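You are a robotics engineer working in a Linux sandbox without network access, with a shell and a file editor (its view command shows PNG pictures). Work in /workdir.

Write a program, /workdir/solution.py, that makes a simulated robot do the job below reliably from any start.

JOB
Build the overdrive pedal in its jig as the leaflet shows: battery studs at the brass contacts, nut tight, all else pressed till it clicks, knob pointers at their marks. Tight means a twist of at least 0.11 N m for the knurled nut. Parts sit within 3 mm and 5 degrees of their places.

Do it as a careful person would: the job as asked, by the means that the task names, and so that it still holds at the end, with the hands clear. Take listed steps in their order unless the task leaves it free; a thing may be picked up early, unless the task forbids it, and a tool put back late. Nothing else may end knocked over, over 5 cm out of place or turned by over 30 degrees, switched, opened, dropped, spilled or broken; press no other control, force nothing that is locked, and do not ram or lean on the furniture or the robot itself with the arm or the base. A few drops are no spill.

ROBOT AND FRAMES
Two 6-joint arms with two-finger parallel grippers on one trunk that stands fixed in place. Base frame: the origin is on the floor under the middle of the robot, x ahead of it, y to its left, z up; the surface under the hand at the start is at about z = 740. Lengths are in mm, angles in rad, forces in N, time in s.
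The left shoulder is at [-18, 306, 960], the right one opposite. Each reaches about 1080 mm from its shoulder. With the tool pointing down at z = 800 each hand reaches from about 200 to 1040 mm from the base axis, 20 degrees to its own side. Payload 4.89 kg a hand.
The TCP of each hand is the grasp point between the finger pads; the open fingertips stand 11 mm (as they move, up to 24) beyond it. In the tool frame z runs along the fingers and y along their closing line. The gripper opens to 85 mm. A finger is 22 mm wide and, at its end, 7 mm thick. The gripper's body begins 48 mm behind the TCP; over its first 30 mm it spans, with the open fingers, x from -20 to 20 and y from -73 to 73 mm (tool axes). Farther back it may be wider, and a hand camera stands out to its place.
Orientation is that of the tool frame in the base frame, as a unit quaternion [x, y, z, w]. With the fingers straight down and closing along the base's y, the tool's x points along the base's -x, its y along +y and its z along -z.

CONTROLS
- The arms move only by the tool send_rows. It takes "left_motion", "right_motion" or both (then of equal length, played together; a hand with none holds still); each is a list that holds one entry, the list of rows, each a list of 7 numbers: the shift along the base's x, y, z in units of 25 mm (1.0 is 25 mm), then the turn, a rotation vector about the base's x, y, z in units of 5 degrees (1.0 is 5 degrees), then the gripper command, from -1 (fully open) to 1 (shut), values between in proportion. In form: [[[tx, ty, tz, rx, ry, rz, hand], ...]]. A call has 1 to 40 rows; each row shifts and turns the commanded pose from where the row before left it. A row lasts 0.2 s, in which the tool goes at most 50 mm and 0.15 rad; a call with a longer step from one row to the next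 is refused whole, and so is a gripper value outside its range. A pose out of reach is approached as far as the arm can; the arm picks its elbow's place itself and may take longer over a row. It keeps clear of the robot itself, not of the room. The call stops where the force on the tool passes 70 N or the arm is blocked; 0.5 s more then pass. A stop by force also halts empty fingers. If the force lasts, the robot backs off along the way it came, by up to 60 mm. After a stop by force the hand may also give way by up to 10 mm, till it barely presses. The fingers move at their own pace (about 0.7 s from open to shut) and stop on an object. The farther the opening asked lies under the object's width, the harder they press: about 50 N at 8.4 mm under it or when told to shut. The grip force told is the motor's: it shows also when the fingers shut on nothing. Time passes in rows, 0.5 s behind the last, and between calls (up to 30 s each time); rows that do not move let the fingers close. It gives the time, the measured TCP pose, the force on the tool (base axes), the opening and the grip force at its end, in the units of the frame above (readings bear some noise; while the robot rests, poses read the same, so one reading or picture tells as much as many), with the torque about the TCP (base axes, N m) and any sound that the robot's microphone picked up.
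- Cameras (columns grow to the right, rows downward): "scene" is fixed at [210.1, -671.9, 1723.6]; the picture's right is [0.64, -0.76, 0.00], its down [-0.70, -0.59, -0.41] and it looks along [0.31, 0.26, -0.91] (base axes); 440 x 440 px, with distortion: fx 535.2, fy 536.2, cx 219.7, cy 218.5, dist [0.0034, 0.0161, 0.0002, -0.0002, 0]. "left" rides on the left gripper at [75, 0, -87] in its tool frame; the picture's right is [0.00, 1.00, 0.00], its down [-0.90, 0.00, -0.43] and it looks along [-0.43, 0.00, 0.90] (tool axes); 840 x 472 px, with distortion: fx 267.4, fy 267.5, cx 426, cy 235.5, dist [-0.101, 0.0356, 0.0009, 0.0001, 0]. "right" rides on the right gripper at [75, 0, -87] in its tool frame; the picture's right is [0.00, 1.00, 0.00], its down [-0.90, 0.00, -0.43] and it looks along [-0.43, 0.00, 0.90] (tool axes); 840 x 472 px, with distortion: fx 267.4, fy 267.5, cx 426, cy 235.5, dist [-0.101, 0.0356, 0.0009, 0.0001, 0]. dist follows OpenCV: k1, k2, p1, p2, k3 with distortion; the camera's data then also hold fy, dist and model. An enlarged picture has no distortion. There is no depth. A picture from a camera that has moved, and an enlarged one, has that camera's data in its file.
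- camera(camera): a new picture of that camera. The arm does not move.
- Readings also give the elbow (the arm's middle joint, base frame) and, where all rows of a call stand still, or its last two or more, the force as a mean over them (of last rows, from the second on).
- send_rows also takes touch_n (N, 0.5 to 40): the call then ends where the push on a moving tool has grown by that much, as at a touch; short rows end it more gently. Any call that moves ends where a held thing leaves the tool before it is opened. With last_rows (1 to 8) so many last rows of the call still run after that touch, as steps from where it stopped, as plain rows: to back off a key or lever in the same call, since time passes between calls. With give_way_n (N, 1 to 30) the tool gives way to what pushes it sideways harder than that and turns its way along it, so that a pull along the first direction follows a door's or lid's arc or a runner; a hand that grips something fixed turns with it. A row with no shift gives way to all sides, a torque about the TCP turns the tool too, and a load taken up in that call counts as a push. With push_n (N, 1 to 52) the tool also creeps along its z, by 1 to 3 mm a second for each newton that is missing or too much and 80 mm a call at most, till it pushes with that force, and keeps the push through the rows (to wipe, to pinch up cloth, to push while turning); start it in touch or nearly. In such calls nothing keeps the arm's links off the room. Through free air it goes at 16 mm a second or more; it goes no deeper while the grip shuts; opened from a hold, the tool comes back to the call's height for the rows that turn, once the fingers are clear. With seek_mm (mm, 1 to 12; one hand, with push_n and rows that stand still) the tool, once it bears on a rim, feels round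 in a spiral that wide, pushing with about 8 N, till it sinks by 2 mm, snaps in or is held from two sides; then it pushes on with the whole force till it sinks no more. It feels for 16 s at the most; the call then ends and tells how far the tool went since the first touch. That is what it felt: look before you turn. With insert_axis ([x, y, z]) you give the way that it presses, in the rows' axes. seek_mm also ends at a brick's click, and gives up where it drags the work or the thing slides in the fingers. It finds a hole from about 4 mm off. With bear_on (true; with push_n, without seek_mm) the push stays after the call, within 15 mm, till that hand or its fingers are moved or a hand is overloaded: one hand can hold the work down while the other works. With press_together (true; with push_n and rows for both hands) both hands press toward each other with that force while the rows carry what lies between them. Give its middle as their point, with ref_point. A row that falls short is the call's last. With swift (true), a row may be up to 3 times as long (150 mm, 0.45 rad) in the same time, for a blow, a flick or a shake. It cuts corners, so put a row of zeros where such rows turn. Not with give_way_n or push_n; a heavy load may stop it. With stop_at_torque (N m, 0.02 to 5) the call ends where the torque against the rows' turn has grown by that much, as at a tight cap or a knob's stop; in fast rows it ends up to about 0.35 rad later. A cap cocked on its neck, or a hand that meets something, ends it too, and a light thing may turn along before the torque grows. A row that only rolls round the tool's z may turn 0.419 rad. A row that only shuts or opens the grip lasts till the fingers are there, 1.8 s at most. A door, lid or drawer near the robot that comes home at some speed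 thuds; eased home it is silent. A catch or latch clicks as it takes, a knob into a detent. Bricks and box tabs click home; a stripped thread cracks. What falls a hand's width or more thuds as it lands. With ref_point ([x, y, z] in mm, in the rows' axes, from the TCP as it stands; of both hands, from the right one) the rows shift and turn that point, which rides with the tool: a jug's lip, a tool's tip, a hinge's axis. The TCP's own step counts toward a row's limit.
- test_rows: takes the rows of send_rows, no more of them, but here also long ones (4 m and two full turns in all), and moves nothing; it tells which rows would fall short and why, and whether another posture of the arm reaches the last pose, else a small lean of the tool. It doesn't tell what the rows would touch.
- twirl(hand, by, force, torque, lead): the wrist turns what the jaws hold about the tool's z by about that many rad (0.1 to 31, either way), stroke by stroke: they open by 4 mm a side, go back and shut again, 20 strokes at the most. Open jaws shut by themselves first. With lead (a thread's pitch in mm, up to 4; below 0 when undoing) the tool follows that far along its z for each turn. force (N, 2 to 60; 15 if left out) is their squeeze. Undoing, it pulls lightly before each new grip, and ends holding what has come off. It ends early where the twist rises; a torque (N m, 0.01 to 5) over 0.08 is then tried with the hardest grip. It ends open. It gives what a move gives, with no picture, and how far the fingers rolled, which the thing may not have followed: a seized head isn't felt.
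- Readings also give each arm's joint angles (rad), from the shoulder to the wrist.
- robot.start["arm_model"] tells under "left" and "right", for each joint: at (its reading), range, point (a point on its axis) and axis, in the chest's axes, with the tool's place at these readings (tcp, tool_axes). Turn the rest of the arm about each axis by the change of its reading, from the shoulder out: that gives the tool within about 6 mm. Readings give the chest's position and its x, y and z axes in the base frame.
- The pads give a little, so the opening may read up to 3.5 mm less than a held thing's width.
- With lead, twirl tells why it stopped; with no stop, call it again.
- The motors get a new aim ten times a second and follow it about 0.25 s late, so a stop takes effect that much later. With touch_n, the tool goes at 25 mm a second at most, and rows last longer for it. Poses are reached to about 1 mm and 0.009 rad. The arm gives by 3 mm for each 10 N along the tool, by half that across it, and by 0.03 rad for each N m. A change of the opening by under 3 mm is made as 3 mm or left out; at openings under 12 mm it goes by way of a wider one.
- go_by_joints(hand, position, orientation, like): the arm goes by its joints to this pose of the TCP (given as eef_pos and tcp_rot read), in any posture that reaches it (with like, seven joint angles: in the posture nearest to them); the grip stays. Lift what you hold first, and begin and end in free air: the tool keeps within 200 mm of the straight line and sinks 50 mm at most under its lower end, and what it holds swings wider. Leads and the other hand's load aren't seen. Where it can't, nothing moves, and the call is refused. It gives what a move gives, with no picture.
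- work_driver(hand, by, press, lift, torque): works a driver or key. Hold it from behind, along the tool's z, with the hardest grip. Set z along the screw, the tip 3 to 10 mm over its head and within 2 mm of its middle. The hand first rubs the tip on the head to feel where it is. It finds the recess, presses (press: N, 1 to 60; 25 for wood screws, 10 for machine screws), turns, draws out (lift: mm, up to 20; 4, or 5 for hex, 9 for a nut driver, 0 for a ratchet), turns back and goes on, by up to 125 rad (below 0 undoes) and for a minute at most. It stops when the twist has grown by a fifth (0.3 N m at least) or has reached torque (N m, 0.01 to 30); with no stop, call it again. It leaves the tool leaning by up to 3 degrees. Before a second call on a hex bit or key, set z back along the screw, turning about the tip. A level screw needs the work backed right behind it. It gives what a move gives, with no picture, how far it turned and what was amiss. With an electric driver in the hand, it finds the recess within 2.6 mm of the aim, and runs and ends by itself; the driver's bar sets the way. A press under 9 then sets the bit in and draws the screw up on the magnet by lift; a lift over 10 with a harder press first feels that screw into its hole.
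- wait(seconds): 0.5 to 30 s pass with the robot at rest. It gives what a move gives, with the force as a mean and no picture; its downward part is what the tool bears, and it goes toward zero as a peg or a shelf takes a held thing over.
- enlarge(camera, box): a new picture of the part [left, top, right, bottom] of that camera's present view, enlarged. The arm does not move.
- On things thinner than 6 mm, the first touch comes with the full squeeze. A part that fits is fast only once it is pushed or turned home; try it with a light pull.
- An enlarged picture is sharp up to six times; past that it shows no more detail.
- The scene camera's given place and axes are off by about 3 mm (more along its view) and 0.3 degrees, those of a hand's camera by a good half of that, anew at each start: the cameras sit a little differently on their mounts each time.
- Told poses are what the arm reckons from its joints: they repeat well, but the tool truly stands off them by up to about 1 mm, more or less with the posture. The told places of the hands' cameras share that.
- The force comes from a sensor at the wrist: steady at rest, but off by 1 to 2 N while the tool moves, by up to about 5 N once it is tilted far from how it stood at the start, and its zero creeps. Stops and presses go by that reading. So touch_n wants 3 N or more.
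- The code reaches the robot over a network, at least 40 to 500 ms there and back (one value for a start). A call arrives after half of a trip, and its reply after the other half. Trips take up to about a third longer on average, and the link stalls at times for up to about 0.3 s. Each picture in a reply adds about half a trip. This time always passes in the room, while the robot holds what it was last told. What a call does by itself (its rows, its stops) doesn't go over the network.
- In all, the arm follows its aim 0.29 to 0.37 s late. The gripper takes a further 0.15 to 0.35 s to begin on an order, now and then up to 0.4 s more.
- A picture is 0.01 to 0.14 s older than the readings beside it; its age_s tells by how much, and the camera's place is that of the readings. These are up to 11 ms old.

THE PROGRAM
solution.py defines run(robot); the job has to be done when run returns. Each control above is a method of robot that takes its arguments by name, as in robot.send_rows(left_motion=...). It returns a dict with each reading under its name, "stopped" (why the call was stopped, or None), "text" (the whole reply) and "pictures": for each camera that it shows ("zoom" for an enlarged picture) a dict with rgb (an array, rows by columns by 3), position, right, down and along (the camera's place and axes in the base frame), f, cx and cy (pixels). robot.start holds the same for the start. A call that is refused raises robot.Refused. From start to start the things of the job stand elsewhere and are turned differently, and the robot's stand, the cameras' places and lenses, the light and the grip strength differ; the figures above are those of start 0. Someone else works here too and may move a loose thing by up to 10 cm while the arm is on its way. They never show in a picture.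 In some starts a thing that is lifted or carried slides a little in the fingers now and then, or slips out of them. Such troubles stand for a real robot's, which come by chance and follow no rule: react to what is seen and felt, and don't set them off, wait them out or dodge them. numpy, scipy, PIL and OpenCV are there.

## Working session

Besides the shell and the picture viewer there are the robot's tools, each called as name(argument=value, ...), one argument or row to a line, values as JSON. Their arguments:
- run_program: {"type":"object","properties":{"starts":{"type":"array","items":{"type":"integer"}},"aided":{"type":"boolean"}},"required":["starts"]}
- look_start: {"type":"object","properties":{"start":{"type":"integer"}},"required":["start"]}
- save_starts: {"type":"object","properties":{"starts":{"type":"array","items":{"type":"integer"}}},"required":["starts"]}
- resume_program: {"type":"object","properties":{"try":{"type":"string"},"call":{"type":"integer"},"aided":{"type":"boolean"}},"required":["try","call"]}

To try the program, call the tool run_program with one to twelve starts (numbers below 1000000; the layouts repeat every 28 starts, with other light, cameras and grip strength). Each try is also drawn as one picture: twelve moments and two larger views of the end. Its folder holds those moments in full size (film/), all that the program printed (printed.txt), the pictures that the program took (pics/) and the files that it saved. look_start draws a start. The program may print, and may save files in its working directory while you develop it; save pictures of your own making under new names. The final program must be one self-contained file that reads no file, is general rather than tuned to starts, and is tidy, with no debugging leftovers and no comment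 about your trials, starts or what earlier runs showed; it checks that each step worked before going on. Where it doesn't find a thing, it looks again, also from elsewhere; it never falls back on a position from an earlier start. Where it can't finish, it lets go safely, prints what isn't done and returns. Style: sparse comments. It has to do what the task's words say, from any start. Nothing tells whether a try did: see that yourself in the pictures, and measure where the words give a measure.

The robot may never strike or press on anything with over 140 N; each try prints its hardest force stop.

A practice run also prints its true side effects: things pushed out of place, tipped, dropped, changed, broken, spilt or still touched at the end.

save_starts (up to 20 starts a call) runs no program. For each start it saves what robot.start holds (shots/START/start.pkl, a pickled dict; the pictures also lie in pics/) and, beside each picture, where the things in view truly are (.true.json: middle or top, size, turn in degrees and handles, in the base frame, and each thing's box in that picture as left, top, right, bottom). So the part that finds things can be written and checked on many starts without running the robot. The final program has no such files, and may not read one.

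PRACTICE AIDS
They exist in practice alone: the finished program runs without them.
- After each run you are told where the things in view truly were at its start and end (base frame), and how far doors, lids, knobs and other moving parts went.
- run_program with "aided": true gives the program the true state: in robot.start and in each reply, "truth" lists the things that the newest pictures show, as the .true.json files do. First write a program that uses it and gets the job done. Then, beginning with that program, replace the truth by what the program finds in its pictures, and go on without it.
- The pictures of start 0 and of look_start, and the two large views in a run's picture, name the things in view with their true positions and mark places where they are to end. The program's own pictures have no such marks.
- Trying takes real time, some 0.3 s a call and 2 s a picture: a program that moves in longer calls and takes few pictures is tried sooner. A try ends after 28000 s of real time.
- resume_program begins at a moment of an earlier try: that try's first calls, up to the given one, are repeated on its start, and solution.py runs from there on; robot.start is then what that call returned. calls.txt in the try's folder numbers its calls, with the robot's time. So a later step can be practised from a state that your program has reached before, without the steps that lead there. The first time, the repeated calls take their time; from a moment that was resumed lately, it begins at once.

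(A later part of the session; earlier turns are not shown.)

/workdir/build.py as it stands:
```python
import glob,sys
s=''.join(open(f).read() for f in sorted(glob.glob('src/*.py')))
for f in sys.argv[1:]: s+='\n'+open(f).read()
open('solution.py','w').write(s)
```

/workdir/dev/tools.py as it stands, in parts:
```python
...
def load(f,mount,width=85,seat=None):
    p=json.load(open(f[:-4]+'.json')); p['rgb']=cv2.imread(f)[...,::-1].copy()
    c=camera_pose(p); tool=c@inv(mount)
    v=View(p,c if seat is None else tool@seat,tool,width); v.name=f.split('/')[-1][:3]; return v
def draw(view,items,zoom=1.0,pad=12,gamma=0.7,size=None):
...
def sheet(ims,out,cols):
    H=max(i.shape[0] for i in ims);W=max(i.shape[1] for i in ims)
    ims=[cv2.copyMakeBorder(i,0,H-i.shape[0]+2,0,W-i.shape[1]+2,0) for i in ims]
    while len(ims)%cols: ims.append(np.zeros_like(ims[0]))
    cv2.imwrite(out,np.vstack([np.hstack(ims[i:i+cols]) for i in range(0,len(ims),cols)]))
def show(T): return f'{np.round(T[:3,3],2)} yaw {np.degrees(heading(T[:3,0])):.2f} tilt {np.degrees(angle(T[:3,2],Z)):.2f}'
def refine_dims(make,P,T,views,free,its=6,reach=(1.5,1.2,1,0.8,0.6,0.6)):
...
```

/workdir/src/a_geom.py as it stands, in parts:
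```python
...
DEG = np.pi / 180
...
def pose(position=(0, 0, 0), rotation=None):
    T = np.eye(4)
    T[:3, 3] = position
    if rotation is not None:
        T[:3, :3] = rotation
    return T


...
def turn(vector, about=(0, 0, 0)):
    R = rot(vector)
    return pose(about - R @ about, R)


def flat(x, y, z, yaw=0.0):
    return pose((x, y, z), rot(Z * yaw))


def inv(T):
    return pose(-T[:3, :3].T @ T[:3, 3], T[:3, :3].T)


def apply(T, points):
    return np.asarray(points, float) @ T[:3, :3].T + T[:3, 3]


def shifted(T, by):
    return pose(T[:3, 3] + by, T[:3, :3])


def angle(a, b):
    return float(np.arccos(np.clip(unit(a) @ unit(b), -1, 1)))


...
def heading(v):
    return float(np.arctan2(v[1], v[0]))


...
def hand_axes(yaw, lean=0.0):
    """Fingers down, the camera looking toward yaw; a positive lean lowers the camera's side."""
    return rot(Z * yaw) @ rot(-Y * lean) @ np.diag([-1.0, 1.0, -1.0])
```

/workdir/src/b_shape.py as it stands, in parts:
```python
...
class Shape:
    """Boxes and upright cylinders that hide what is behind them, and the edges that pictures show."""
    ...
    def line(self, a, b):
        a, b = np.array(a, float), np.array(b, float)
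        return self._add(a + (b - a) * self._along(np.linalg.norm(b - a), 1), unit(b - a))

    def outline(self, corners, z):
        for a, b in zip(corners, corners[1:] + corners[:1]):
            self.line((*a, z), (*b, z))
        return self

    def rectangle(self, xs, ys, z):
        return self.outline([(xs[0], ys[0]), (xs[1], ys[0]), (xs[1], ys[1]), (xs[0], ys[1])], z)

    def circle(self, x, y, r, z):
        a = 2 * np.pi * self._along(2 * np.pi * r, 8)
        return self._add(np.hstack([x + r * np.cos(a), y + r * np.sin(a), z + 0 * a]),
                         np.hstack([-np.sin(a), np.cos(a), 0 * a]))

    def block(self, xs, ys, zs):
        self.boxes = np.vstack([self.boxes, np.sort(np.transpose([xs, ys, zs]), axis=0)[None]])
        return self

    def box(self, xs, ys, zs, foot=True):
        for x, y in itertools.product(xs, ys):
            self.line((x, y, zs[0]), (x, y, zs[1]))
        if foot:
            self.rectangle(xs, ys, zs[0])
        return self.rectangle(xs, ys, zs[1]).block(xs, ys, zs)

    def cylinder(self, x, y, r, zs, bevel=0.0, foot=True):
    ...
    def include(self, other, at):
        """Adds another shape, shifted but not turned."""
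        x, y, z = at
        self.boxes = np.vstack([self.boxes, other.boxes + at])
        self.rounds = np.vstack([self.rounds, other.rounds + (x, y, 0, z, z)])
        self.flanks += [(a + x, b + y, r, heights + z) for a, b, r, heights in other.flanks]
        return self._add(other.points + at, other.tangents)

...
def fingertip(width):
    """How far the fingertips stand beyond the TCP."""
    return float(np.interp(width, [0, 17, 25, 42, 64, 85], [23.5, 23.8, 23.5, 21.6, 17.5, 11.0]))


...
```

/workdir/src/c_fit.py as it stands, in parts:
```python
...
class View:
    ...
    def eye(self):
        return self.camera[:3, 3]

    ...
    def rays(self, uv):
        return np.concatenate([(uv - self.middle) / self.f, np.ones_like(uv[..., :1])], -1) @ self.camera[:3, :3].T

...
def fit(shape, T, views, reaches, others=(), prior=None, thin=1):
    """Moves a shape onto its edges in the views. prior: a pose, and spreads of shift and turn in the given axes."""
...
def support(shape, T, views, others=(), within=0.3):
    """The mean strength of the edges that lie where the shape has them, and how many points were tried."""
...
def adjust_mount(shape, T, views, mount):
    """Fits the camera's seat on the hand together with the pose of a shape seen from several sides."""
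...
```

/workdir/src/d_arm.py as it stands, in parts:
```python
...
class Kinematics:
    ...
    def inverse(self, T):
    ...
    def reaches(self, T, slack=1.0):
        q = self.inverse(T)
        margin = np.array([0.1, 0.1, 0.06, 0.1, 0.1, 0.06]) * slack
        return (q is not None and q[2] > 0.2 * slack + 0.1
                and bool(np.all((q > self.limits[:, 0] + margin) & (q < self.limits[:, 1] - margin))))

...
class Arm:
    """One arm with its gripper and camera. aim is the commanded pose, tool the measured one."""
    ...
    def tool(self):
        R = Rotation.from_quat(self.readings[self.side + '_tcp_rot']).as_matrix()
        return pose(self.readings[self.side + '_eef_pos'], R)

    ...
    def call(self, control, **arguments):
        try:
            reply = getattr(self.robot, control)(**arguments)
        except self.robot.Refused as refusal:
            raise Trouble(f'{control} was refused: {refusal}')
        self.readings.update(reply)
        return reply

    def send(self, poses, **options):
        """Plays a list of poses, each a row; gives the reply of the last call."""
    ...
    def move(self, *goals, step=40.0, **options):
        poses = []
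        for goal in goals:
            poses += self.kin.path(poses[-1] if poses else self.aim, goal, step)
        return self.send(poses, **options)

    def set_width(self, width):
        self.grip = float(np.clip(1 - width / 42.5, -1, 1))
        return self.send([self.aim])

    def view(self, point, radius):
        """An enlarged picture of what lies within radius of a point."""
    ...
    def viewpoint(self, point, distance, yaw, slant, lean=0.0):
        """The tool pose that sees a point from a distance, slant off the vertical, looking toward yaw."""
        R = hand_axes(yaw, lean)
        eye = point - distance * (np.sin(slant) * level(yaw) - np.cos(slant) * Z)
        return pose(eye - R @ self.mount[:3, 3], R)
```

View /workdir/tmp/a.png

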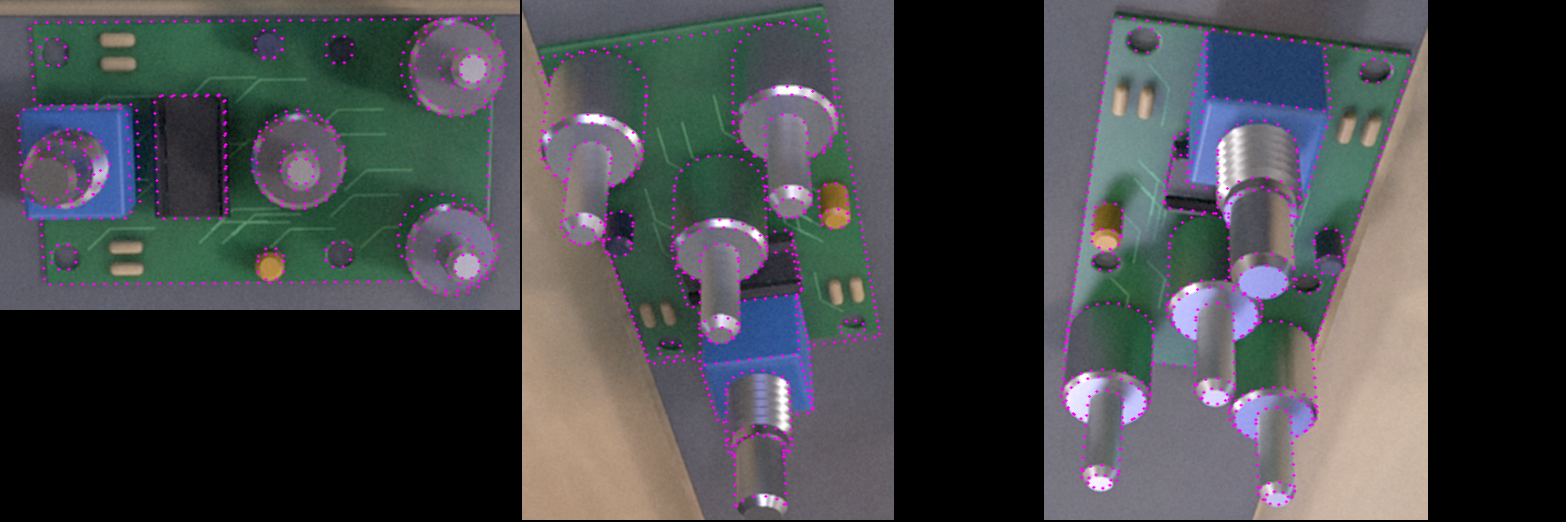

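View /workdir/tmp/b.png

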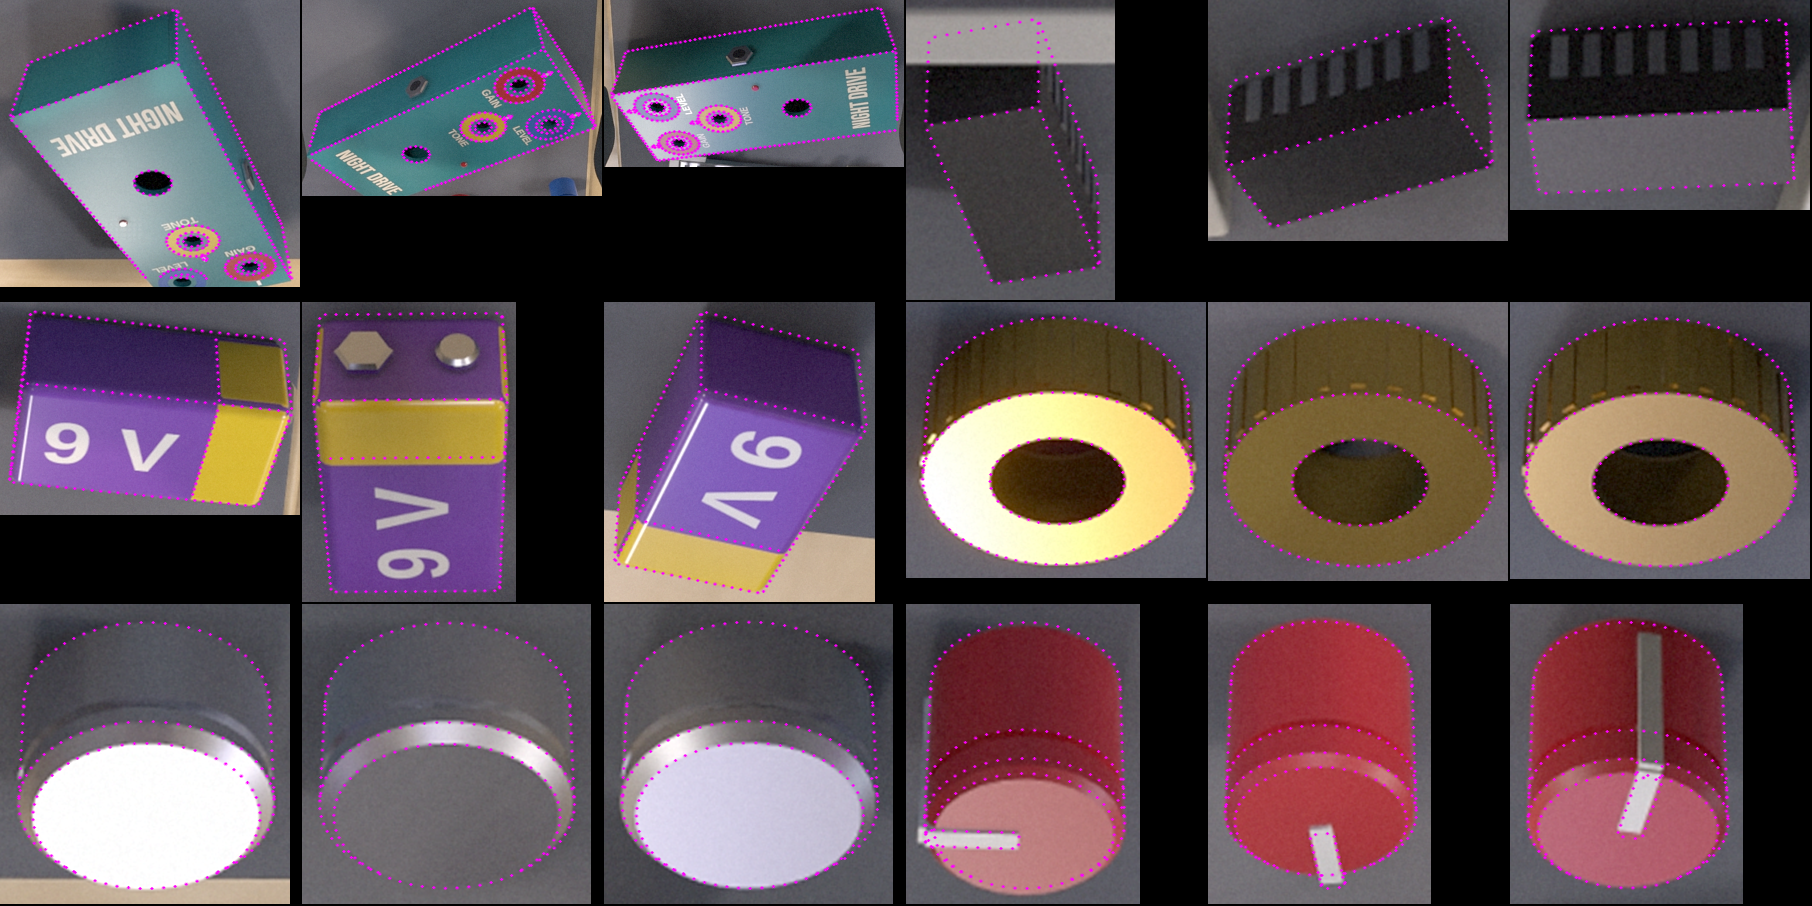

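```bash
cd /workdir; cat > tmp/dims3.py <<'E'
from dev.tools import *
import pickle
M,seat,T=pickle.load(open('tmp/cal8.pkl','rb')); seat[2,3]=-88.0
fs=sorted(glob.glob('runs/008_start7/pics/*zoom.png'))
V=[load(f,M,seat=seat) for f in fs[:35]]
def board(p):
    s=Shape(2.0); h=p['h']
    s.rectangle((-p['x'],p['x']),(p['y0'],p['y1']),h).block((-p['x'],p['x']),(p['y0'],p['y1']),(0,h))
    for a in (-1,1):
        for y in (p['h0'],p['h1']): s.circle(a*18,y,p['hr'],h)
    for x,y in ((0,20),(-15,46),(15,46)):
        s.cylinder(x,y,p['pr'],(h,p['ph']),bevel=p['pb']).cylinder(x,y,p['sr'],(p['ph'],p['sh']),bevel=p['sb'])
    w=p['cw']; s.box((-w,w),(p['cy']-w,p['cy']+w),(h,p['ch']))
    s.cylinder(0,p['cy'],p['br'],(p['ch'],p['bh']),bevel=p['bb']).cylinder(0,p['cy'],p['lr'],(p['bh'],p['lh']),bevel=p['lb'])
    s.box((-p['kx'],p['kx']),(p['ky']-p['kw'],p['ky']+p['kw']),(h,p['kh']))
    s.cylinder(p['ax'],p['ay'],p['ar'],(h,p['ah'])).cylinder(-p['ax'],p['ay'],p['ar'],(h,p['ah']))
    return s
def chip(p):
    s=Shape(1.0).box((-p['x'],p['x']),(-p['y'],p['y']),(0,p['h']))
    for a in (-1,1):
        for k in range(-3,4):
            for e in (-1,1): s.line((k*p['pi']+e*p['w'],a*p['ly'],p['z0']),(k*p['pi']+e*p['w'],a*p['ly'],p['z1']))
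            for z in ('z0','z1'): s.line((k*p['pi']-p['w'],a*p['ly'],p[z]),(k*p['pi']+p['w'],a*p['ly'],p[z]))
    return s
def battery(p):
    s=Shape(1.5).box((-p['x'],p['x']),(-p['y'],p['y']),(0.3,p['h']))
    s.line((p['b'],-12,p['t']),(p['b'],12,p['t']))
    for a in (-1,1):
        s.line((p['b'],a*13,1),(p['b'],a*13,16))
        s.line((p['vx']+a*p['v0'],p['vy0'],p['t']),(p['vx']+a*p['v1'],p['vy1'],p['t']))
    return s
def knob(p):
    s=Shape(1.0).cylinder(0,0,p['r'],(0,p['h']),bevel=p['b']).circle(0,0,p['r'],p['g'])
    s.rectangle((-p['w'],p['w']),(p['y0'],p['y1']),p['ph'])
    for a in (-1,1): s.line((a*p['w'],p['y1'],p['z0']),(a*p['w'],p['y1'],p['ph']))
    return s
jobs=[(board,dict(h=2,x=23,y0=-25.5,y1=55,h0=-22,h1=28,hr=2.3,pr=7.8,ph=18,pb=0.8,sr=3,sh=34,sb=1,cw=9,cy=-17.5,ch=18,br=5.8,bh=30.3,bb=0.9,lr=4.3,lh=43,lb=1.1,kx=10.5,ky=1.3,kw=6,kh=7.2,ax=19,ay=15,ar=2.5,ah=8.4),flat(348,-329.5,751,.4*DEG)@pose((0,-15.35,0)),V[8:11]),
(chip,dict(x=10,y=4.4,h=9,pi=2.54,w=0.65,ly=4.6,z0=0.8,z1=5.3),flat(517.1,-401.1,751,-165.7*DEG),V[15:19]),
(battery,dict(x=21.8,y=12.8,h=16.7,b=10,t=17,vx=0.5,v0=1.2,v1=5.5,vy0=-5,vy1=5),flat(444,-221.2,751,80.6*DEG),V[19:23]),
(knob,dict(r=8,h=16,b=0.7,g=11.9,w=1,y0=0.3,y1=8.7,ph=16.6,z0=3),flat(484,-738,751,178*DEG),V[31:35])]
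ims=[]
for mk,P,T,vs in jobs:
    for k in range(2): P,T=refine_dims(mk,P,T,vs,list(P),reach=(1,.8,.6,.6,.5,.5))
    print(mk.__name__,show(T),{k:round(float(v),2) for k,v in P.items()},[round(support(mk(P),T,[v])[0],2) for v in vs])
    ims.append([draw(v,[(mk(P),T)],size=290) for v in vs])
sheet([i for r in ims for i in r[-3:]],'tmp/b.png',6)
# bars
v=load('runs/003_start1/pics/010_zoom.png',M); F=inv(flat(466,-471,751,-90*DEG))
for uv in ((702,224),(801,224),(700,238),(800,238),(674,331),(764,331),(672,344),(762,344)):
    d=v.rays(np.array(uv,float)); print(np.round(apply(F,v.eye+d*(758-v.eye[2])/d[2]),1),end=' ')
E
./py tmp/dims3.py
```

```text
board [ 348.09 -344.89  751.03] yaw 0.37 tilt 0.03 {'h': 2.13, 'x': 22.99, 'y0': -26.27, 'y1': 54.8, 'h0': -22.19, 'h1': 27.53, 'hr': 2.37, 'pr': 7.82, 'ph': 17.89, 'pb': 0.87, 'sr': 3.1, 'sh': 33.96, 'sb': 1.11, 'cw': 8.96, 'cy': -17.52, 'ch': 18.18, 'br': 5.84, 'bh': 30.45, 'bb': 0.9, 'lr': 4.24, 'lh': 43.16, 'lb': 1.1, 'kx': 10.51, 'ky': 1.29, 'kw': 6.0, 'kh': 7.18, 'ax': 19.05, 'ay': 15.07, 'ar': 2.45, 'ah': 8.34} [0.48, 0.44, 0.53]
chip [ 517.16 -401.06  751.  ] yaw -165.47 tilt 0.01 {'x': 10.01, 'y': 4.44, 'h': 9.02, 'pi': 2.54, 'w': 0.68, 'ly': 4.72, 'z0': 0.87, 'z1': 5.18} [0.5, 0.46, 0.64, 0.62]
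battery [ 444.01 -221.19  751.  ] yaw 80.63 tilt 0.02 {'x': 21.91, 'y': 12.85, 'h': 16.07, 'b': 9.65, 't': 17.02, 'vx': -0.12, 'v0': 1.15, 'v1': 4.89, 'vy0': -4.98, 'vy1': 5.25} [0.59, 0.55, 0.6, 0.54]
knob [ 484.11 -737.96  751.  ] yaw 178.38 tilt 0.01 {'r': 8.22, 'h': 15.69, 'b': 0.84, 'g': 11.9, 'w': 1.05, 'y0': 0.45, 'y1': 8.72, 'ph': 16.66, 'z0': 3.0} [0.6, 0.47, 0.62, 0.64]
[-111.6  -16.7    7. ] [-151.5  -16.7    7. ] [-112.2  -10.7    7. ] [-153.   -10.8    7. ] [-111.5   32.8    7. ] [-151.7   32.8    7. ] [-112.1   39.5    7. ] [-152.8   39.5    7. ] 
```

View /workdir/tmp/b.png

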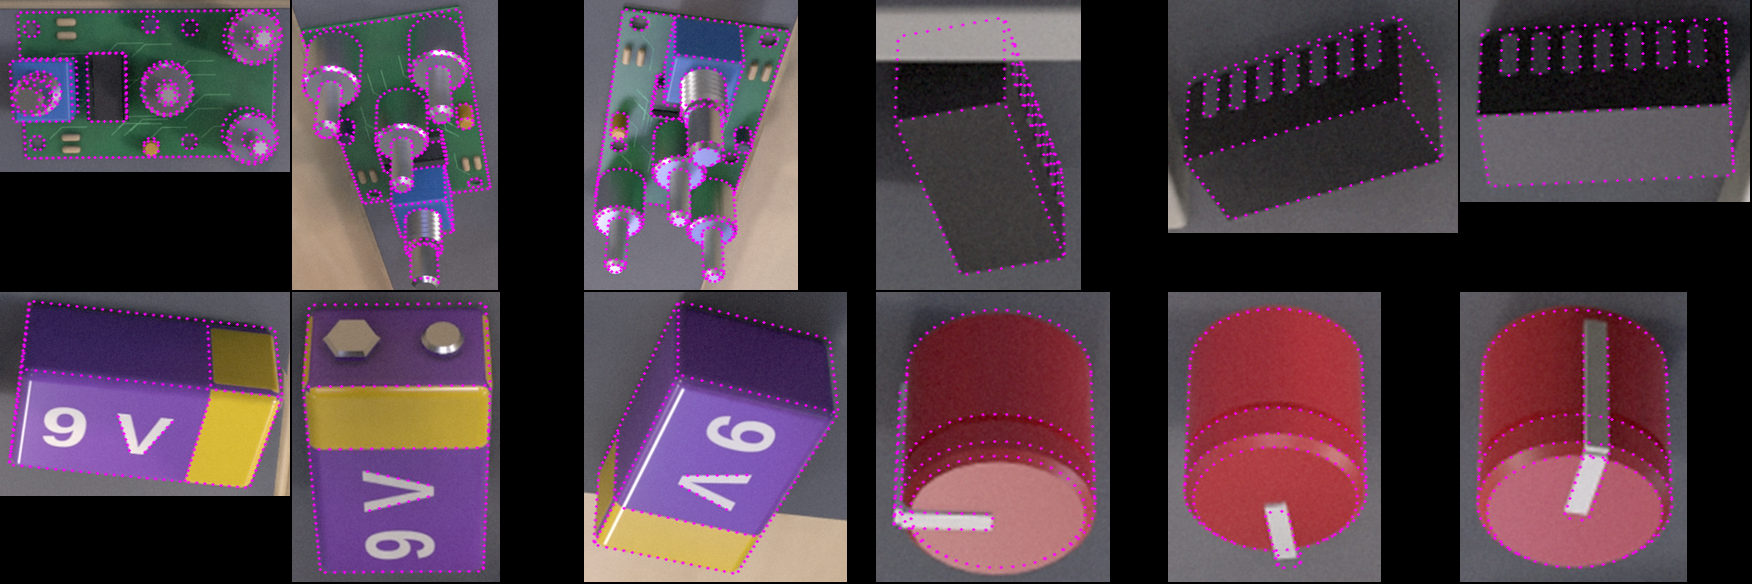

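```bash
cd /workdir; cat > src/b_sparts.py <<'E'
# ---------------------------------------------------------------- the kit
# Jig frame: origin on the mat under the base plate's middle, y toward the knobs, x toward the brass contacts.

MAT_X, MAT_Y, MAT_THICK = (-330, 330), (-145, 105), 11.0
SHAFTS = {'red': (-15, 46), 'blue': (15, 46), 'yellow': (0, 20)}
SWITCH = (0, -17.5)


def jig_shape():
    s = Shape(3.0).rectangle((-28, 28), (-63, 63), 4.5).block((-28, 28), (-63, 63), (0, 4.5))
    for a, b in itertools.product((-1, 1), (-1, 1)):
        corner = [(35, 70), (14, 70), (14, 63.8), (28.8, 63.8), (28.8, 47), (35, 47)]
        s.outline([(a * x, b * y) for x, y in corner], 4.4)
        s.line((a * 35, b * 70, 0), (a * 14, b * 70, 0)).line((a * 35, b * 70, 0), (a * 35, b * 47, 0))
        s.block((a * 14, a * 35), (b * 63.8, b * 70), (0, 4.4)).block((a * 28.8, a * 35), (b * 47, b * 70), (0, 4.4))
        s.cylinder(a * 18, 3 + b * 25, 3.5, (4.5, 12)).cylinder(a * 18, 3 + b * 25, 1.75, (12, 17.8), foot=False)
    for y in (-50.3, -37.4):
        s.box((23.5, 24.9), (y - 3.9, y + 3.9), (4.5, 15.4))
    s.rectangle((-14.9, 14.9), (-53.7, -33.9), 5.1).box((-14.9, 14.9), (-30, -27.2), (4.5, 8.8))
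    return s.box((-24.8, -23.6), (-53.7, -33.9), (4.5, 10)).block((-20, 20), (-60.2, -57.6), (4.5, 8.4))


def mat_shape():
    s = Shape(8.0).box(MAT_X, MAT_Y, (-MAT_THICK, 0), foot=False)
    return s.box((-152, -112), (-17, -11), (0, 7)).box((-152, -112), (33, 39), (0, 7))


def board_shape():
    s = Shape(2.5).rectangle((-23, 23), (-26.1, 54.8), 2.1).block((-23, 23), (-26.1, 54.8), (0, 2.1))
    for a in (-1, 1):
        s.circle(a * 18, -22, 2.35, 2.1).circle(a * 18, 28, 2.35, 2.1).cylinder(a * 19, 15, 2.45, (2.1, 8.3))
    for x, y in SHAFTS.values():
        s.cylinder(x, y, 7.8, (2.1, 17.9), 0.9, foot=False).cylinder(x, y, 3.1, (17.9, 34), 1.1, foot=False)
    s.box((-9, 9), (-26.5, -8.5), (2.1, 18)).box((-10.5, 10.5), (-4.7, 7.3), (2.1, 7.2))
    return s.cylinder(*SWITCH, 5.85, (18, 30.4), 0.9).cylinder(*SWITCH, 4.25, (30.4, 43.1), 1.1, foot=False)


def chip_shape():
    s = Shape(1.2).box((-10, 10), (-4.45, 4.45), (0, 9))
    for x, y in itertools.product(np.arange(-3, 4) * 2.54, (-4.6, 4.6)):
        s.line((x - 0.68, y, 0.9), (x - 0.68, y, 5.2)).line((x + 0.68, y, 0.9), (x + 0.68, y, 5.2))
        s.line((x - 0.68, y, 5.2), (x + 0.68, y, 5.2)).line((x - 0.68, y, 0.9), (x + 0.68, y, 0.9))
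    return s


def battery_shape():
    s = Shape(2.0).box((-21.9, 21.9), (-12.85, 12.85), (0.3, 16.4)).line((9.7, -12, 17), (9.7, 12, 17))
    for a in (-1, 1):
        s.line((9.7, a * 13, 1), (9.7, a * 13, 16)).line((a * 1.15 - 0.1, -5, 17), (a * 4.9 - 0.1, 5.2, 17))
    return s


def cover_shape():
    s = Shape(3.0).box((-28, 28), (-63, 63), (0, 28)).circle(*SWITCH, 6.5, 28)
    for x, y in SHAFTS.values():
        s.circle(x, y, 3.7, 28).circle(x, y, 6, 28).circle(x, y, 10.3, 28)
        s.rectangle((x - 0.85, x + 0.85), (y + 10.3, y + 14.5), 28)
    return s


def nut_shape():
    return Shape(1.2).cylinder(0, 0, 12.5, (0, 9)).circle(0, 0, 6.25, 9).circle(0, 0, 6.25, 0)


def cap_shape():
    return Shape(1.2).cylinder(0, 0, 10.55, (0, 12), 1.2).circle(0, 0, 5.6, 0)


def knob_shape():
    s = Shape(1.2).cylinder(0, 0, 8.15, (0, 15.9), 0.8).circle(0, 0, 8.15, 11.9).circle(0, 0, 4.3, 0)
    s.step = 0.6
    s.rectangle((-1.05, 1.05), (0.4, 8.6), 16.6)
    return s.line((-1.05, 8.6, 3), (-1.05, 8.6, 16.6)).line((1.05, 8.6, 3), (1.05, 8.6, 16.6))


E
cat > dev/phys.py <<'E'
import time
def show(T): return f'{np.round(T[:3,3],2)} yaw {np.degrees(heading(T[:3,0])):.1f} tilt {np.degrees(angle(T[:3,2],Z)):.1f}'
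def extra(r):
    return ' | '.join(l for l in r['text'].split('\n') if not l.startswith(('left','right_','chest','t:','right joints')))+f" [t {r['t']} F {r['right_wrist_force']} w {r['right_grip_width']} ff {r['right_finger_force']}]"
def run(robot):
    rd=dict(robot.start); L,A=Arm(robot,'left',rd),Arm(robot,'right',rd)
    TR={t['name']:t for t in robot.start['truth']}
    def tp(n):
        for t in rd.get('truth',[]): TR[t['name']]=t
        t=TR[n]; return flat(*t['centre'][:2],t['foot_top_z'][0],t['yaw']*DEG)
    L.move(pose((450,150,1080),hand_axes(0)),step=48)
    J=tp('pedal base plate'); jig=jig_shape(); V=[]
    for yaw,sl,lean in ((-70,35,5),(0,5,-10),(70,35,5)):
        A.move(A.viewpoint(J[:3,3],220,yaw*DEG,sl*DEG,lean*DEG)); V.append(A.view(J[:3,3],85))
    J,A.mount=adjust_mount(jig,J,V,A.mount); print('jig',show(J),np.round(A.mount[:3,3],2))
    built=jig_shape()
    def go(*g,**k):
        r=A.move(*g,**k); A.aim=shifted(A.aim,(A.tool-A.aim)[:3,3]*0.6); return r
    plan=[('circuit board',board_shape(),(0,-14.3,0),(0,0,12),(0,-17.5,8),18,X,6.5,45),
          ('amplifier chip',chip_shape(),(0,0,0),(0,1.3,16.5),(0,0,3.5),20,X,3,14),
          ('block battery',battery_shape(),(-1,0,0),(-1,-43.8,4.5),(1,0,11.5),46,X,11,30),
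          ('pedal cover',cover_shape(),(0,0,0),(0,0,4.5),(0,0,17),56,X,51,70),
          ('knurled nut',nut_shape(),(0,0,0),(0,-17.5,32.5),(0,0,1.5),25,X,23,18),
          ('foot switch cap',cap_shape(),(0,0,0),(0,-17.5,46),(0,0,2),21,X,9,16),
          ('red knob',knob_shape(),(0,0,0),(-15,46,33.5),(0,0,4),16.3,Y,13,14),
          ('blue knob',knob_shape(),(0,0,0),(15,46,33.5),(0,0,4),16.3,Y,13,14),
          ('yellow knob',knob_shape(),(0,0,0),(0,20,33.5),(0,0,4),16.3,X,13,14)]
    for n,shape,off,seat,gp,w,ax,travel,rad in plan:
        print('=====',n,rd['t'])
        rnd=n in('knurled nut','foot switch cap')
        for attempt in range(3):
            T0=tp(n); T=T0@pose(off); S=J@pose(seat)
            if rnd: T[:3,:3]=S[:3,:3]
            best=None
            for s in (1,-1):
              for sy in ((0,np.pi) if 'chip' in n else (0,)):
                G=pose(np.array(gp)+Z*fingertip(w),np.column_stack([np.cross(ax*s,-Z),ax*s,-Z])); S2=S@turn(Z*sy)
                if A.kin.reaches(T@G) and A.kin.reaches(S2@G):
                    c=abs(A.kin.inverse(T@G)[5])+abs(A.kin.inverse(S2@G)[5])
                    if best is None or c<best[0]: best=(c,G,S2)
            _,G,S=best
            A.grip=1-(w+9)/42.5
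            go(shifted(A.aim,Z*max(0,850-A.aim[2,3])),shifted(T@G,Z*(850-(T@G)[2,3])),shifted(T@G,Z*40))
            v=A.view(apply(T,shape.points.mean(0)),rad)
            if np.abs(tp(n)-T0).max()<2: break
            print('moved')
        T=fit(shape,T,[v],[3,2,1.2,.7],prior=(T,(3,3,.3,.01,.01,.05),np.eye(3))); print('seen',show(T),support(shape,T,[v]))
        go(shifted(T@G,Z*12)); r=go(T@G,touch_n=8,step=5)
        r=A.set_width(0); print('grip',extra(r)); H=inv(A.tool)@T
        up=max(850,(S@G)[2,3]+travel+20)
        go(shifted(A.aim,Z*(up-A.aim[2,3])),shifted(S@G,Z*(up-(S@G)[2,3])),shifted(S@G,Z*(travel+5)))
        v=A.view(apply(A.tool@H,shape.points.mean(0)),max(rad,45))
        P=fit(shape,v.tool@H,[v],[2,1.2,.7],prior=(v.tool@H,(2,.3,.5,.01,.05,.02),v.tool[:3,:3])); H2=inv(v.tool)@P
        print('held shift',show(inv(H)@H2),support(shape,P,[v]))
        J2=fit(built,J,[v],[1.5,1,.6],others=[(shape,P)],prior=(J,(.7,.7,.2,.002,.002,.005),np.eye(3))); print('jig shift',show(inv(J)@J2),support(built,J2,[v],[(shape,P)]))
        S=J2@inv(J)@S
        if rnd: S=S@turn(Z*heading((inv(S)@P)[:3,0]))
        goal=S@inv(H2); A.aim=A.tool
        def rel(): return show(inv(S)@A.tool@H2)
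        r=go(shifted(goal,Z*(travel+2))); print('hover',rel())
        r=A.move(shifted(goal,-Z*2),touch_n=6,step=2.5); print('touch',rel(),extra(r))
        if 'nut' in n:
            r=A.send([A.aim]*3,push_n=8); print('push',rel(),extra(r))
            for i in range(3):
                r=A.call('twirl',hand='right',by=31,force=20,torque=0.15,lead=1.5); A.aim=A.tool; print('twirl',rel(),extra(r))
                if (inv(S)@A.tool@H2)[2,3]<1: break
            A.grip=1-(w+6)/42.5
        else:
            for f in (15,45):
                r=A.send([A.aim]*5,push_n=f); print('push',f,rel(),extra(r))
            A.set_width(w+5)
        go(shifted(A.aim,Z*45))
        v=A.view(S[:3,3]+Z*5,max(rad,30))
        P=fit(shape,S,[v],[3,2,1.2,.7],others=[(built,J2)],prior=(S,(.3,.3,5,.05,.05,.05),np.eye(3))); print('final',show(inv(J2)@P),support(shape,P,[v],[(built,J2)]),[t for t in rd['truth'] if t['name']==n])
        built.include(shape,np.array(seat))
    go(shifted(A.aim,Z*50))
E
python3 build.py dev/phys.py
```

```text
(no output)
```

run_program(
  starts=[23],
  aided=true,
)

```text
start 23: the program ran to its end; ended at 365 s after 135 calls; force stops 0; side effects: none; picture: runs/009_start23/film.png
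truly, at the start (base frame, mm): block battery middle [523.0, -228.0, 759.0], turned 123.0 degrees; circuit board middle [473.0, -393.0, 772.0], turned -179.0 degrees; amplifier chip middle [378.0, -502.0, 755.0], turned -111.0 degrees; pedal cover middle [458.0, -636.0, 765.0], turned -25.0 degrees; knurled nut middle [436.0, -731.0, 755.0], turned -90.0 degrees; foot switch cap middle [467.0, -785.0, 757.0], turned -116.0 degrees; red knob middle [550.0, -717.0, 759.0], turned -109.0 degrees; yellow knob middle [530.0, -790.0, 759.0], turned 177.0 degrees; blue knob middle [605.0, -721.0, 759.0], turned 160.0 degrees; pedal base plate middle [516.0, -521.0, 760.0], turned -90.0 degrees; pedal kit board middle [496.0, -521.0, 749.0], turned -90.0 degrees; yellow kids t-shirt middle [712.0, -73.0, 767.0], its own corners (two of the hem, then the upper outer ends) [[643.0, -57.0, 741.0], [778.0, 37.0, 747.0], [789.0, -99.0, 742.0], [710.0, -86.0, 741.0]], the middle of its top edge [774.0, -101.0, 746.0], 20% lying open
truly, at the end (base frame, mm): block battery middle [474.0, -521.0, 764.0], turned -90.0 degrees; circuit board middle [532.0, -521.0, 785.0], turned -90.0 degrees; amplifier chip middle [519.0, -521.0, 773.0], turned -90.0 degrees; pedal cover middle [517.0, -521.0, 770.0], turned -90.0 degrees; knurled nut middle [500.0, -521.0, 789.0], turned -90.0 degrees; foot switch cap middle [500.0, -521.0, 804.0], turned -111.0 degrees; red knob middle [563.0, -506.0, 794.0], turned -92.0 degrees; yellow knob middle [537.0, -521.0, 794.0], turned -90.0 degrees; blue knob middle [563.0, -536.0, 794.0], turned -87.0 degrees; pedal base plate middle [517.0, -521.0, 760.0], turned -90.0 degrees; pedal kit board middle [497.0, -521.0, 749.0], turned -90.0 degrees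; pedal leaflet middle [803.0, -532.0, 873.0], turned -76.0 degrees
now lies on the row's line, as far along as the tool got [t 311.2 F [0.0, -0.6, 2.4] w 16.4 ff 53.0]
push 15 [-0.47  2.17  1.63] yaw -0.2 tilt 0.4  [t 312.9 F [2.1, 1.3, 14.2] w 16.4 ff 52.8]
push 45 [ 0.31  2.   -1.17] yaw -0.1 tilt 0.3 heard: snap [t 314.6 F [-4.2, 0.5, 41.8] w 16.7 ff 52.1]
final [-15.27  46.33  37.28] yaw 1.5 tilt 0.3 (0.6957425587135047, 233) [{'name': 'red knob', 'centre': [563.0, -506.0, 795.0], 'size': [16.0, 16.0, 16.0], 'yaw': -92.0, 'tilt': 0, 'foot_top_z': [787.0, 803.0]}]
===== blue knob 318.2
seen [ 605.45 -720.39  751.25] yaw 157.9 tilt 0.2 (0.6879572142633216, 233)
grip  [t 325.2 F [-0.7, 0.4, 0.3] w 16.4 ff 52.4]
held shift [-0.91 -0.4   0.39] yaw -0.0 tilt 0.9 (0.5381331538968475, 136)
jig shift [-0.39  0.31  0.12] yaw -0.1 tilt 0.2 (0.3944862089142657, 582)
hover [ 0.18 -0.35 14.45] yaw 0.2 tilt 0.2
touch [1.2  0.46 2.85] yaw 0.2 tilt 0.2 stopped in row 7 (right hand): the force on the tool changed by as much as was asked; the commanded pose now lies on the row's line, as far along as the tool got [t 332.9 F [-0.4, 0.1, 2.0] w 16.4 ff 52.8]
push 15 [1.92 1.88 1.26] yaw 0.2 tilt 0.5  [t 334.6 F [2.6, -1.5, 14.9] w 16.4 ff 53.2]
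push 45 [ 1.51  1.71 -1.65] yaw 0.2 tilt 0.5 heard: snap [t 336.3 F [-2.6, 1.1, 41.6] w 16.7 ff 53.4]
final [15.13 45.95 35.91] yaw 1.1 tilt 1.2 (0.5782135719166401, 231) [{'name': 'blue knob', 'centre': [563.0, -536.0, 795.0], 'size': [16.0, 16.0, 16.0], 'yaw': -87.0, 'tilt': 0, 'foot_top_z': [787.0, 803.0]}]
===== yellow knob 340.6
seen [ 530.75 -789.78  751.24] yaw 177.1 tilt 0.3 (0.68135463094259, 195)
grip  [t 350.6 F [-0.2, -0.2, 0.1] w 16.4 ff 52.5]
held shift [0.11 0.65 0.4 ] yaw 0.0 tilt 0.5 (0.47957863427402664, 148)
jig shift [0.76 1.1  0.33] yaw 0.0 tilt 0.0 (0.44238481158371534, 247)
hover [1.000e-02 1.000e-02 1.457e+01] yaw 0.0 tilt 0.3
touch [0.41 0.31 3.47] yaw 0.0 tilt 0.3 stopped in row 7 (right hand): the force on the tool changed by as much as was asked; the commanded pose now lies on the row's line, as far along as the tool got [t 357.4 F [-0.2, 0.1, 0.4] w 16.4 ff 52.8]
push 15 [0.57 0.67 3.07] yaw 0.0 tilt 0.3  [t 359.1 F [-3.3, 1.5, 15.5] w 16.4 ff 52.6]
push 45 [ 0.57  0.42 -0.93] yaw 0.0 tilt 0.3 heard: snap, snap, snap [t 360.8 F [-8.0, 3.3, 39.8] w 16.4 ff 52.6]
final [ 0.11 19.62 34.7 ] yaw 0.4 tilt 0.1 (0.6035092575302061, 195) [{'name': 'yellow knob', 'centre': [537.0, -521.0, 794.0], 'size': [16.0, 16.0, 16.0], 'yaw': -90.0, 'tilt': 0, 'foot_top_z': [786.0, 802.0]}]
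```

```bash
cd /workdir; cut -c1-420 $(ls -d runs/* | tail -1)/printed.txt
```

```text
jig [ 516.26 -520.15  751.43] yaw -90.1 tilt 0.0 [ 76.22   0.14 -87.78]
===== circuit board 10.2
seen [ 472.8  -378.65  750.93] yaw -178.8 tilt 0.1 (0.5814903000749537, 311)
grip  [t 20.6 F [-0.7, 0.4, -0.5] w 18.0 ff 53.0]
held shift [-0.53  0.69 -0.02] yaw -1.6 tilt 0.3 (0.549377316831201, 95)
jig shift [ 0.34  0.12 -0.03] yaw 0.0 tilt 0.0 (0.5531765689329771, 65)
hover [-0.13  1.02  8.92] yaw 0.0 tilt 0.5
touch [0.07 0.82 0.42] yaw 0.0 tilt 0.5 stopped in row 5 (right hand): the force on the tool changed by as much as was asked; the commanded pose now lies on the row's line, as far along as the tool got [t 27.5 F [-0.4, -0.3, 0.2] w 18.0 ff 52.9]
push 15 [ 0.43  0.84 -0.09] yaw 0.0 tilt 0.9  [t 29.2 F [-3.9, 1.0, 12.8] w 18.0 ff 53.3]
push 45 [ 0.59  0.94 -0.49] yaw 0.0 tilt 0.9  [t 30.9 F [-9.5, 3.8, 45.0] w 18.0 ff 52.9]
final [ 0.02  0.34 13.77] yaw 0.2 tilt 0.2 (0.592939921638527, 204) [{'name': 'circuit board', 'centre': [531.0, -521.0, 786.0], 'size': [46.0, 81.0, 43.0], 'yaw': -90.0, 'tilt': 0, 'foot_top_z': [764.0, 807.0]}]
===== amplifier chip 34.1
seen [ 378.22 -501.49  751.03] yaw -111.6 tilt 0.1 (0.7579537065844286, 153)
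grip  [t 39.9 F [0.0, -0.2, -0.6] w 20.1 ff 52.7]
held shift [-0.43  0.87  0.07] yaw -0.1 tilt 0.7 (0.315982957144047, 119)
jig shift [ 0.1   0.63 -0.15] yaw 0.3 tilt 0.0 (0.48381842656211316, 353)
hover [-0.23 -0.37  8.  ] yaw -0.1 tilt 0.2
touch [-0.65  0.09  2.61] yaw -0.1 tilt 0.3 stopped in row 3 (right hand): the force on the tool changed by as much as was asked; the commanded pose now lies on the row's line, as far along as the tool got [t 44.4 F [0.3, -0.6, 3.1] w 20.1 ff 52.2]
push 15 [-0.39  0.44  2.21] yaw -0.1 tilt 0.2  [t 46.1 F [-2.3, -0.1, 14.0] w 20.1 ff 52.7]
push 45 [ 0.01  0.14 -1.49] yaw -0.1 tilt 0.2 heard: snap, snap [t 47.8 F [-7.5, 2.9, 40.7] w 20.1 ff 52.0]
final [-0.04  1.3  16.58] yaw -0.3 tilt 1.3 (0.6770791582077963, 47) [{'name': 'amplifier chip', 'centre': [518.0, -520.0, 773.0], 'size': [20.0, 9.0, 9.0], 'yaw': -90.0, 'tilt': 0, 'foot_top_z': [768.0, 777.0]}]
===== block battery 51.5
seen [ 524.29 -228.08  750.79] yaw 123.4 tilt 0.2 (0.641708002255968, 138)
grip  [t 58.8 F [-0.4, -0.4, 2.6] w 45.9 ff 52.5]
held shift [ 0.15 -0.24 -0.62] yaw -0.2 tilt 0.5 (0.5639205947953397, 126)
jig shift [ 0.36 -0.17 -0.24] yaw 0.1 tilt 0.0 (0.5635925636639415, 213)
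hover [ 0.85  0.17 14.11] yaw -0.4 tilt 0.1
touch [ 0.11 -0.14  0.3 ] yaw -0.4 tilt 0.1 stopped in row 7 (right hand): the force on the tool changed by as much as was asked; the commanded pose now lies on the row's line, as far along as the tool got [t 69.4 F [0.7, -0.4, 1.0] w 45.9 ff 52.4]
push 15 [ 0.18 -0.04 -0.2 ] yaw -0.4 tilt 0.6  [t 71.1 F [-2.3, 2.1, 13.3] w 45.9 ff 52.4]
push 45 [ 0.18  0.26 -0.3 ] yaw -0.6 tilt 0.9  [t 72.8 F [-8.2, 6.3, 45.4] w 45.9 ff 52.6]
final [ -1.14 -43.59   3.04] yaw -0.2 tilt 0.5 (0.7153701277671948, 94) [{'name': 'block battery', 'centre': [474.0, -521.0, 764.0], 'size': [46.0, 26.0, 17.0], 'yaw': -90.0, 'tilt': 0, 'foot_top_z': [756.0, 773.0]}]
===== pedal cover 76.1
seen [ 458.41 -635.55  751.67] yaw -25.4 tilt 0.1 (0.7465445016018167, 225)
grip  [t 88.1 F [0.1, 0.0, -0.1] w 56.1 ff 51.5]
held shift [ 0.21 -0.33  0.11] yaw -0.0 tilt 0.2 (0.6969913614982179, 65)
jig shift [0. 0. 0.] yaw -0.0 tilt 0.0 (0.0, 0)
hover [ 0.85 -0.62 53.05] yaw -0.2 tilt 0.4
touch [ 0.86 -0.13  2.25] yaw -0.2 tilt 0.3 stopped in row 23 (right hand): the force on the tool changed by as much as was asked; the commanded pose now lies on the row's line, as far along as the tool got [t 97.5 F [-0.5, -0.3, 0.5] w 56.1 ff 52.7]
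push 15 [ 0.65 -0.06  0.95] yaw -0.2 tilt 0.1 heard: snap [t 99.2 F [-3.1, 0.2, 12.7] w 56.1 ff 52.6]
push 45 [0.93 0.28 0.45] yaw -0.2 tilt 0.5  [t 100.9 F [-8.6, 3.0, 43.0] w 56.1 ff 53.1]
final [ 0.78 -0.14  5.62] yaw -0.2 tilt 0.6 (0.6793695524740884, 195) [{'name': 'pedal cover', 'centre': [517.0, -521.0, 770.0], 'size': [56.0, 126.0, 28.0], 'yaw': -90.0, 'tilt': 0, 'foot_top_z': [756.0, 784.0]}]
===== knurled nut 104.1
seen [ 436.73 -730.87  751.21] yaw -90.1 tilt 0.3 (0.7780242671932251, 145)
grip  [t 110.3 F [-0.2, -0.3, 0.2] w 24.8 ff 53.3]
held shift [-0.93  0.13  0.24] yaw 0.0 tilt 0.6 (0.7564981823837188, 110)
jig shift [0.85 0.58 0.17] yaw -0.2 tilt 0.0 (0.5700384710365399, 105)
hover [ 0.09 -0.13 25.25] yaw 0.0 tilt 0.2
touch [ 0.09 -0.03  9.85] yaw 0.0 tilt 0.2 stopped in row 8 (right hand): the force on the tool changed by as much as was asked; the commanded pose now lies on the row's line, as far along as the tool got [t 116.1 F [-0.2, -0.3, 0.5] w 24.8 ff 52.9]
push [-0.01  0.12  9.65] yaw -0.1 tilt 0.3  [t 117.4 F [-2.4, 1.1, 7.8] w 24.8 ff 53.0]
twirl [-0.14 -0.29  7.14] yaw 179.9 tilt 0.7 fingers rolled: 18.85 | strokes: 7 [t 184.3 F [-0.5, 0.1, 0.0] w 37.5 ff 0.1]
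twirl [-0.64  0.21  5.65] yaw 179.9 tilt 0.2 fingers rolled: 15.708 | strokes: 6 [t 248.8 F [-0.5, 0.0, -0.9] w 37.5 ff 0.1]
twirl [-0.57  0.29  5.94] yaw -119.1 tilt 0.5 heard: pop, pop | fingers rolled: 2.234 | strokes: 3 | stopped: the twist at the wrist rose to the torque asked for [t 275.3 F [0.0, -0.7, -0.1] w 37.2 ff 0.1]
final [ -0.33 -17.62  34.42] yaw 0.1 tilt 1.4 (0.6578531395889535, 135) [{'name': 'knurled nut', 'centre': [499.0, -521.0, 790.0], 'size': [25.0, 25.0, 9.0], 'yaw': -90.0, 'tilt': 0, 'foot_top_z': [786.0, 795.0]}]
===== foot switch cap 277.0
seen [ 467.66 -784.62  751.  ] yaw -90.1 tilt 0.1 (0.7328796437203191, 149)
grip  [t 285.4 F [0.3, 0.0, 0.3] w 20.8 ff 52.4]
held shift [-0.19  0.12  0.2 ] yaw -0.0 tilt 0.4 (0.6783301414373302, 113)
jig shift [0.38 1.08 0.21] yaw 0.3 tilt 0.0 (0.5089600707950259, 187)
hover [ 0.07  0.12 10.85] yaw 0.0 tilt 0.1
touch [ 0.27 -0.07  3.25] yaw 0.0 tilt 0.1 stopped in row 6 (right hand): the force on the tool changed by as much as was asked; the commanded pose now lies on the row's line, as far along as the tool got [t 290.9 F [-1.1, 0.0, 1.7] w 20.8 ff 53.1]
push 15 [ 0.22 -0.47  2.25] yaw 0.0 tilt 0.1  [t 292.6 F [-5.0, 0.6, 14.7] w 20.8 ff 52.8]
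push 45 [ 0.42  0.08 -5.25] yaw 0.0 tilt 0.1 heard: snap [t 294.3 F [-8.4, 3.0, 37.8] w 20.5 ff 52.9]
final [  0.08 -17.77  47.92] yaw -0.3 tilt 0.3 (0.7517884026745354, 149) [{'name': 'foot switch cap', 'centre': [499.0, -521.0, 805.0], 'size': [21.0, 21.0, 12.0], 'yaw': -111.0, 'tilt': 0, 'foot_top_z': [799.0, 811.0]}]
===== red knob 297.5
seen [ 550.47 -716.68  751.29] yaw -106.9 tilt 0.2 (0.7242200863517915, 233)
grip  [t 305.6 F [0.5, 0.1, 0.1] w 16.4 ff 52.6]
held shift [0.51 0.35 0.28] yaw 0.2 tilt 0.6 (0.5692813240739134, 133)
jig shift [ 0.35  0.52 -0.08] yaw 0.0 tilt 0.0 (0.4252715114940746, 434)
hover [-0.27 -0.57 15.33] yaw -0.2 tilt 0.5
touch [-0.34  0.69  2.83] yaw -0.2 tilt 0.4 stopped in row 7 (right hand): the force on the tool changed by as much as was asked; the commanded pose now lies on the row's line, as far along as the tool got [t 311.2 F [0.0, -0.6, 2.4] w 16.4 ff 53.0]
push 15 [-0.47  2.17  1.63] yaw -0.2 tilt 0.4  [t 312.9 F [2.1, 1.3, 14.2] w 16.4 ff 52.8]
push 45 [ 0.31  2.   -1.17] yaw -0.1 tilt 0.3 heard: snap [t 314.6 F [-4.2, 0.5, 41.8] w 16.7 ff 52.1]
final [-15.27  46.33  37.28] yaw 1.5 tilt 0.3 (0.6957425587135047, 233) [{'name': 'red knob', 'centre': [563.0, -506.0, 795.0], 'size': [16.0, 16.0, 16.0], 'yaw': -92.0, 'tilt': 0, 'foot_top_z': [787.0, 803.0]}]
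===== blue knob 318.2
seen [ 605.45 -720.39  751.25] yaw 157.9 tilt 0.2 (0.6879572142633216, 233)
grip  [t 325.2 F [-0.7, 0.4, 0.3] w 16.4 ff 52.4]
held shift [-0.91 -0.4   0.39] yaw -0.0 tilt 0.9 (0.5381331538968475, 136)
jig shift [-0.39  0.31  0.12] yaw -0.1 tilt 0.2 (0.3944862089142657, 582)
hover [ 0.18 -0.35 14.45] yaw 0.2 tilt 0.2
touch [1.2  0.46 2.85] yaw 0.2 tilt 0.2 stopped in row 7 (right hand): the force on the tool changed by as much as was asked; the commanded pose now lies on the row's line, as far along as the tool got [t 332.9 F [-0.4, 0.1, 2.0] w 16.4 ff 52.8]
push 15 [1.92 1.88 1.26] yaw 0.2 tilt 0.5  [t 334.6 F [2.6, -1.5, 14.9] w 16.4 ff 53.2]
push 45 [ 1.51  1.71 -1.65] yaw 0.2 tilt 0.5 heard: snap [t 336.3 F [-2.6, 1.1, 41.6] w 16.7 ff 53.4]
final [15.13 45.95 35.91] yaw 1.1 tilt 1.2 (0.5782135719166401, 231) [{'name': 'blue knob', 'centre': [563.0, -536.0, 795.0], 'size': [16.0, 16.0, 16.0], 'yaw': -87.0, 'tilt': 0, 'foot_top_z': [787.0, 803.0]}]
===== yellow knob 340.6
seen [ 530.75 -789.78  751.24] yaw 177.1 tilt 0.3 (0.68135463094259, 195)
grip  [t 350.6 F [-0.2, -0.2, 0.1] w 16.4 ff 52.5]
held shift [0.11 0.65 0.4 ] yaw 0.0 tilt 0.5 (0.47957863427402664, 148)
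jig shift [0.76 1.1  0.33] yaw 0.0 tilt 0.0 (0.44238481158371534, 247)
hover [1.000e-02 1.000e-02 1.457e+01] yaw 0.0 tilt 0.3
touch [0.41 0.31 3.47] yaw 0.0 tilt 0.3 stopped in row 7 (right hand): the force on the tool changed by as much as was asked; the commanded pose now lies on the row's line, as far along as the tool got [t 357.4 F [-0.2, 0.1, 0.4] w 16.4 ff 52.8]
push 15 [0.57 0.67 3.07] yaw 0.0 tilt 0.3  [t 359.1 F [-3.3, 1.5, 15.5] w 16.4 ff 52.6]
push 45 [ 0.57  0.42 -0.93] yaw 0.0 tilt 0.3 heard: snap, snap, snap [t 360.8 F [-8.0, 3.3, 39.8] w 16.4 ff 52.6]
final [ 0.11 19.62 34.7 ] yaw 0.4 tilt 0.1 (0.6035092575302061, 195) [{'name': 'yellow knob', 'centre': [537.0, -521.0, 794.0], 'size': [16.0, 16.0, 16.0], 'yaw': -90.0, 'tilt': 0, 'foot_top_z': [786.0, 802.0]}]
```

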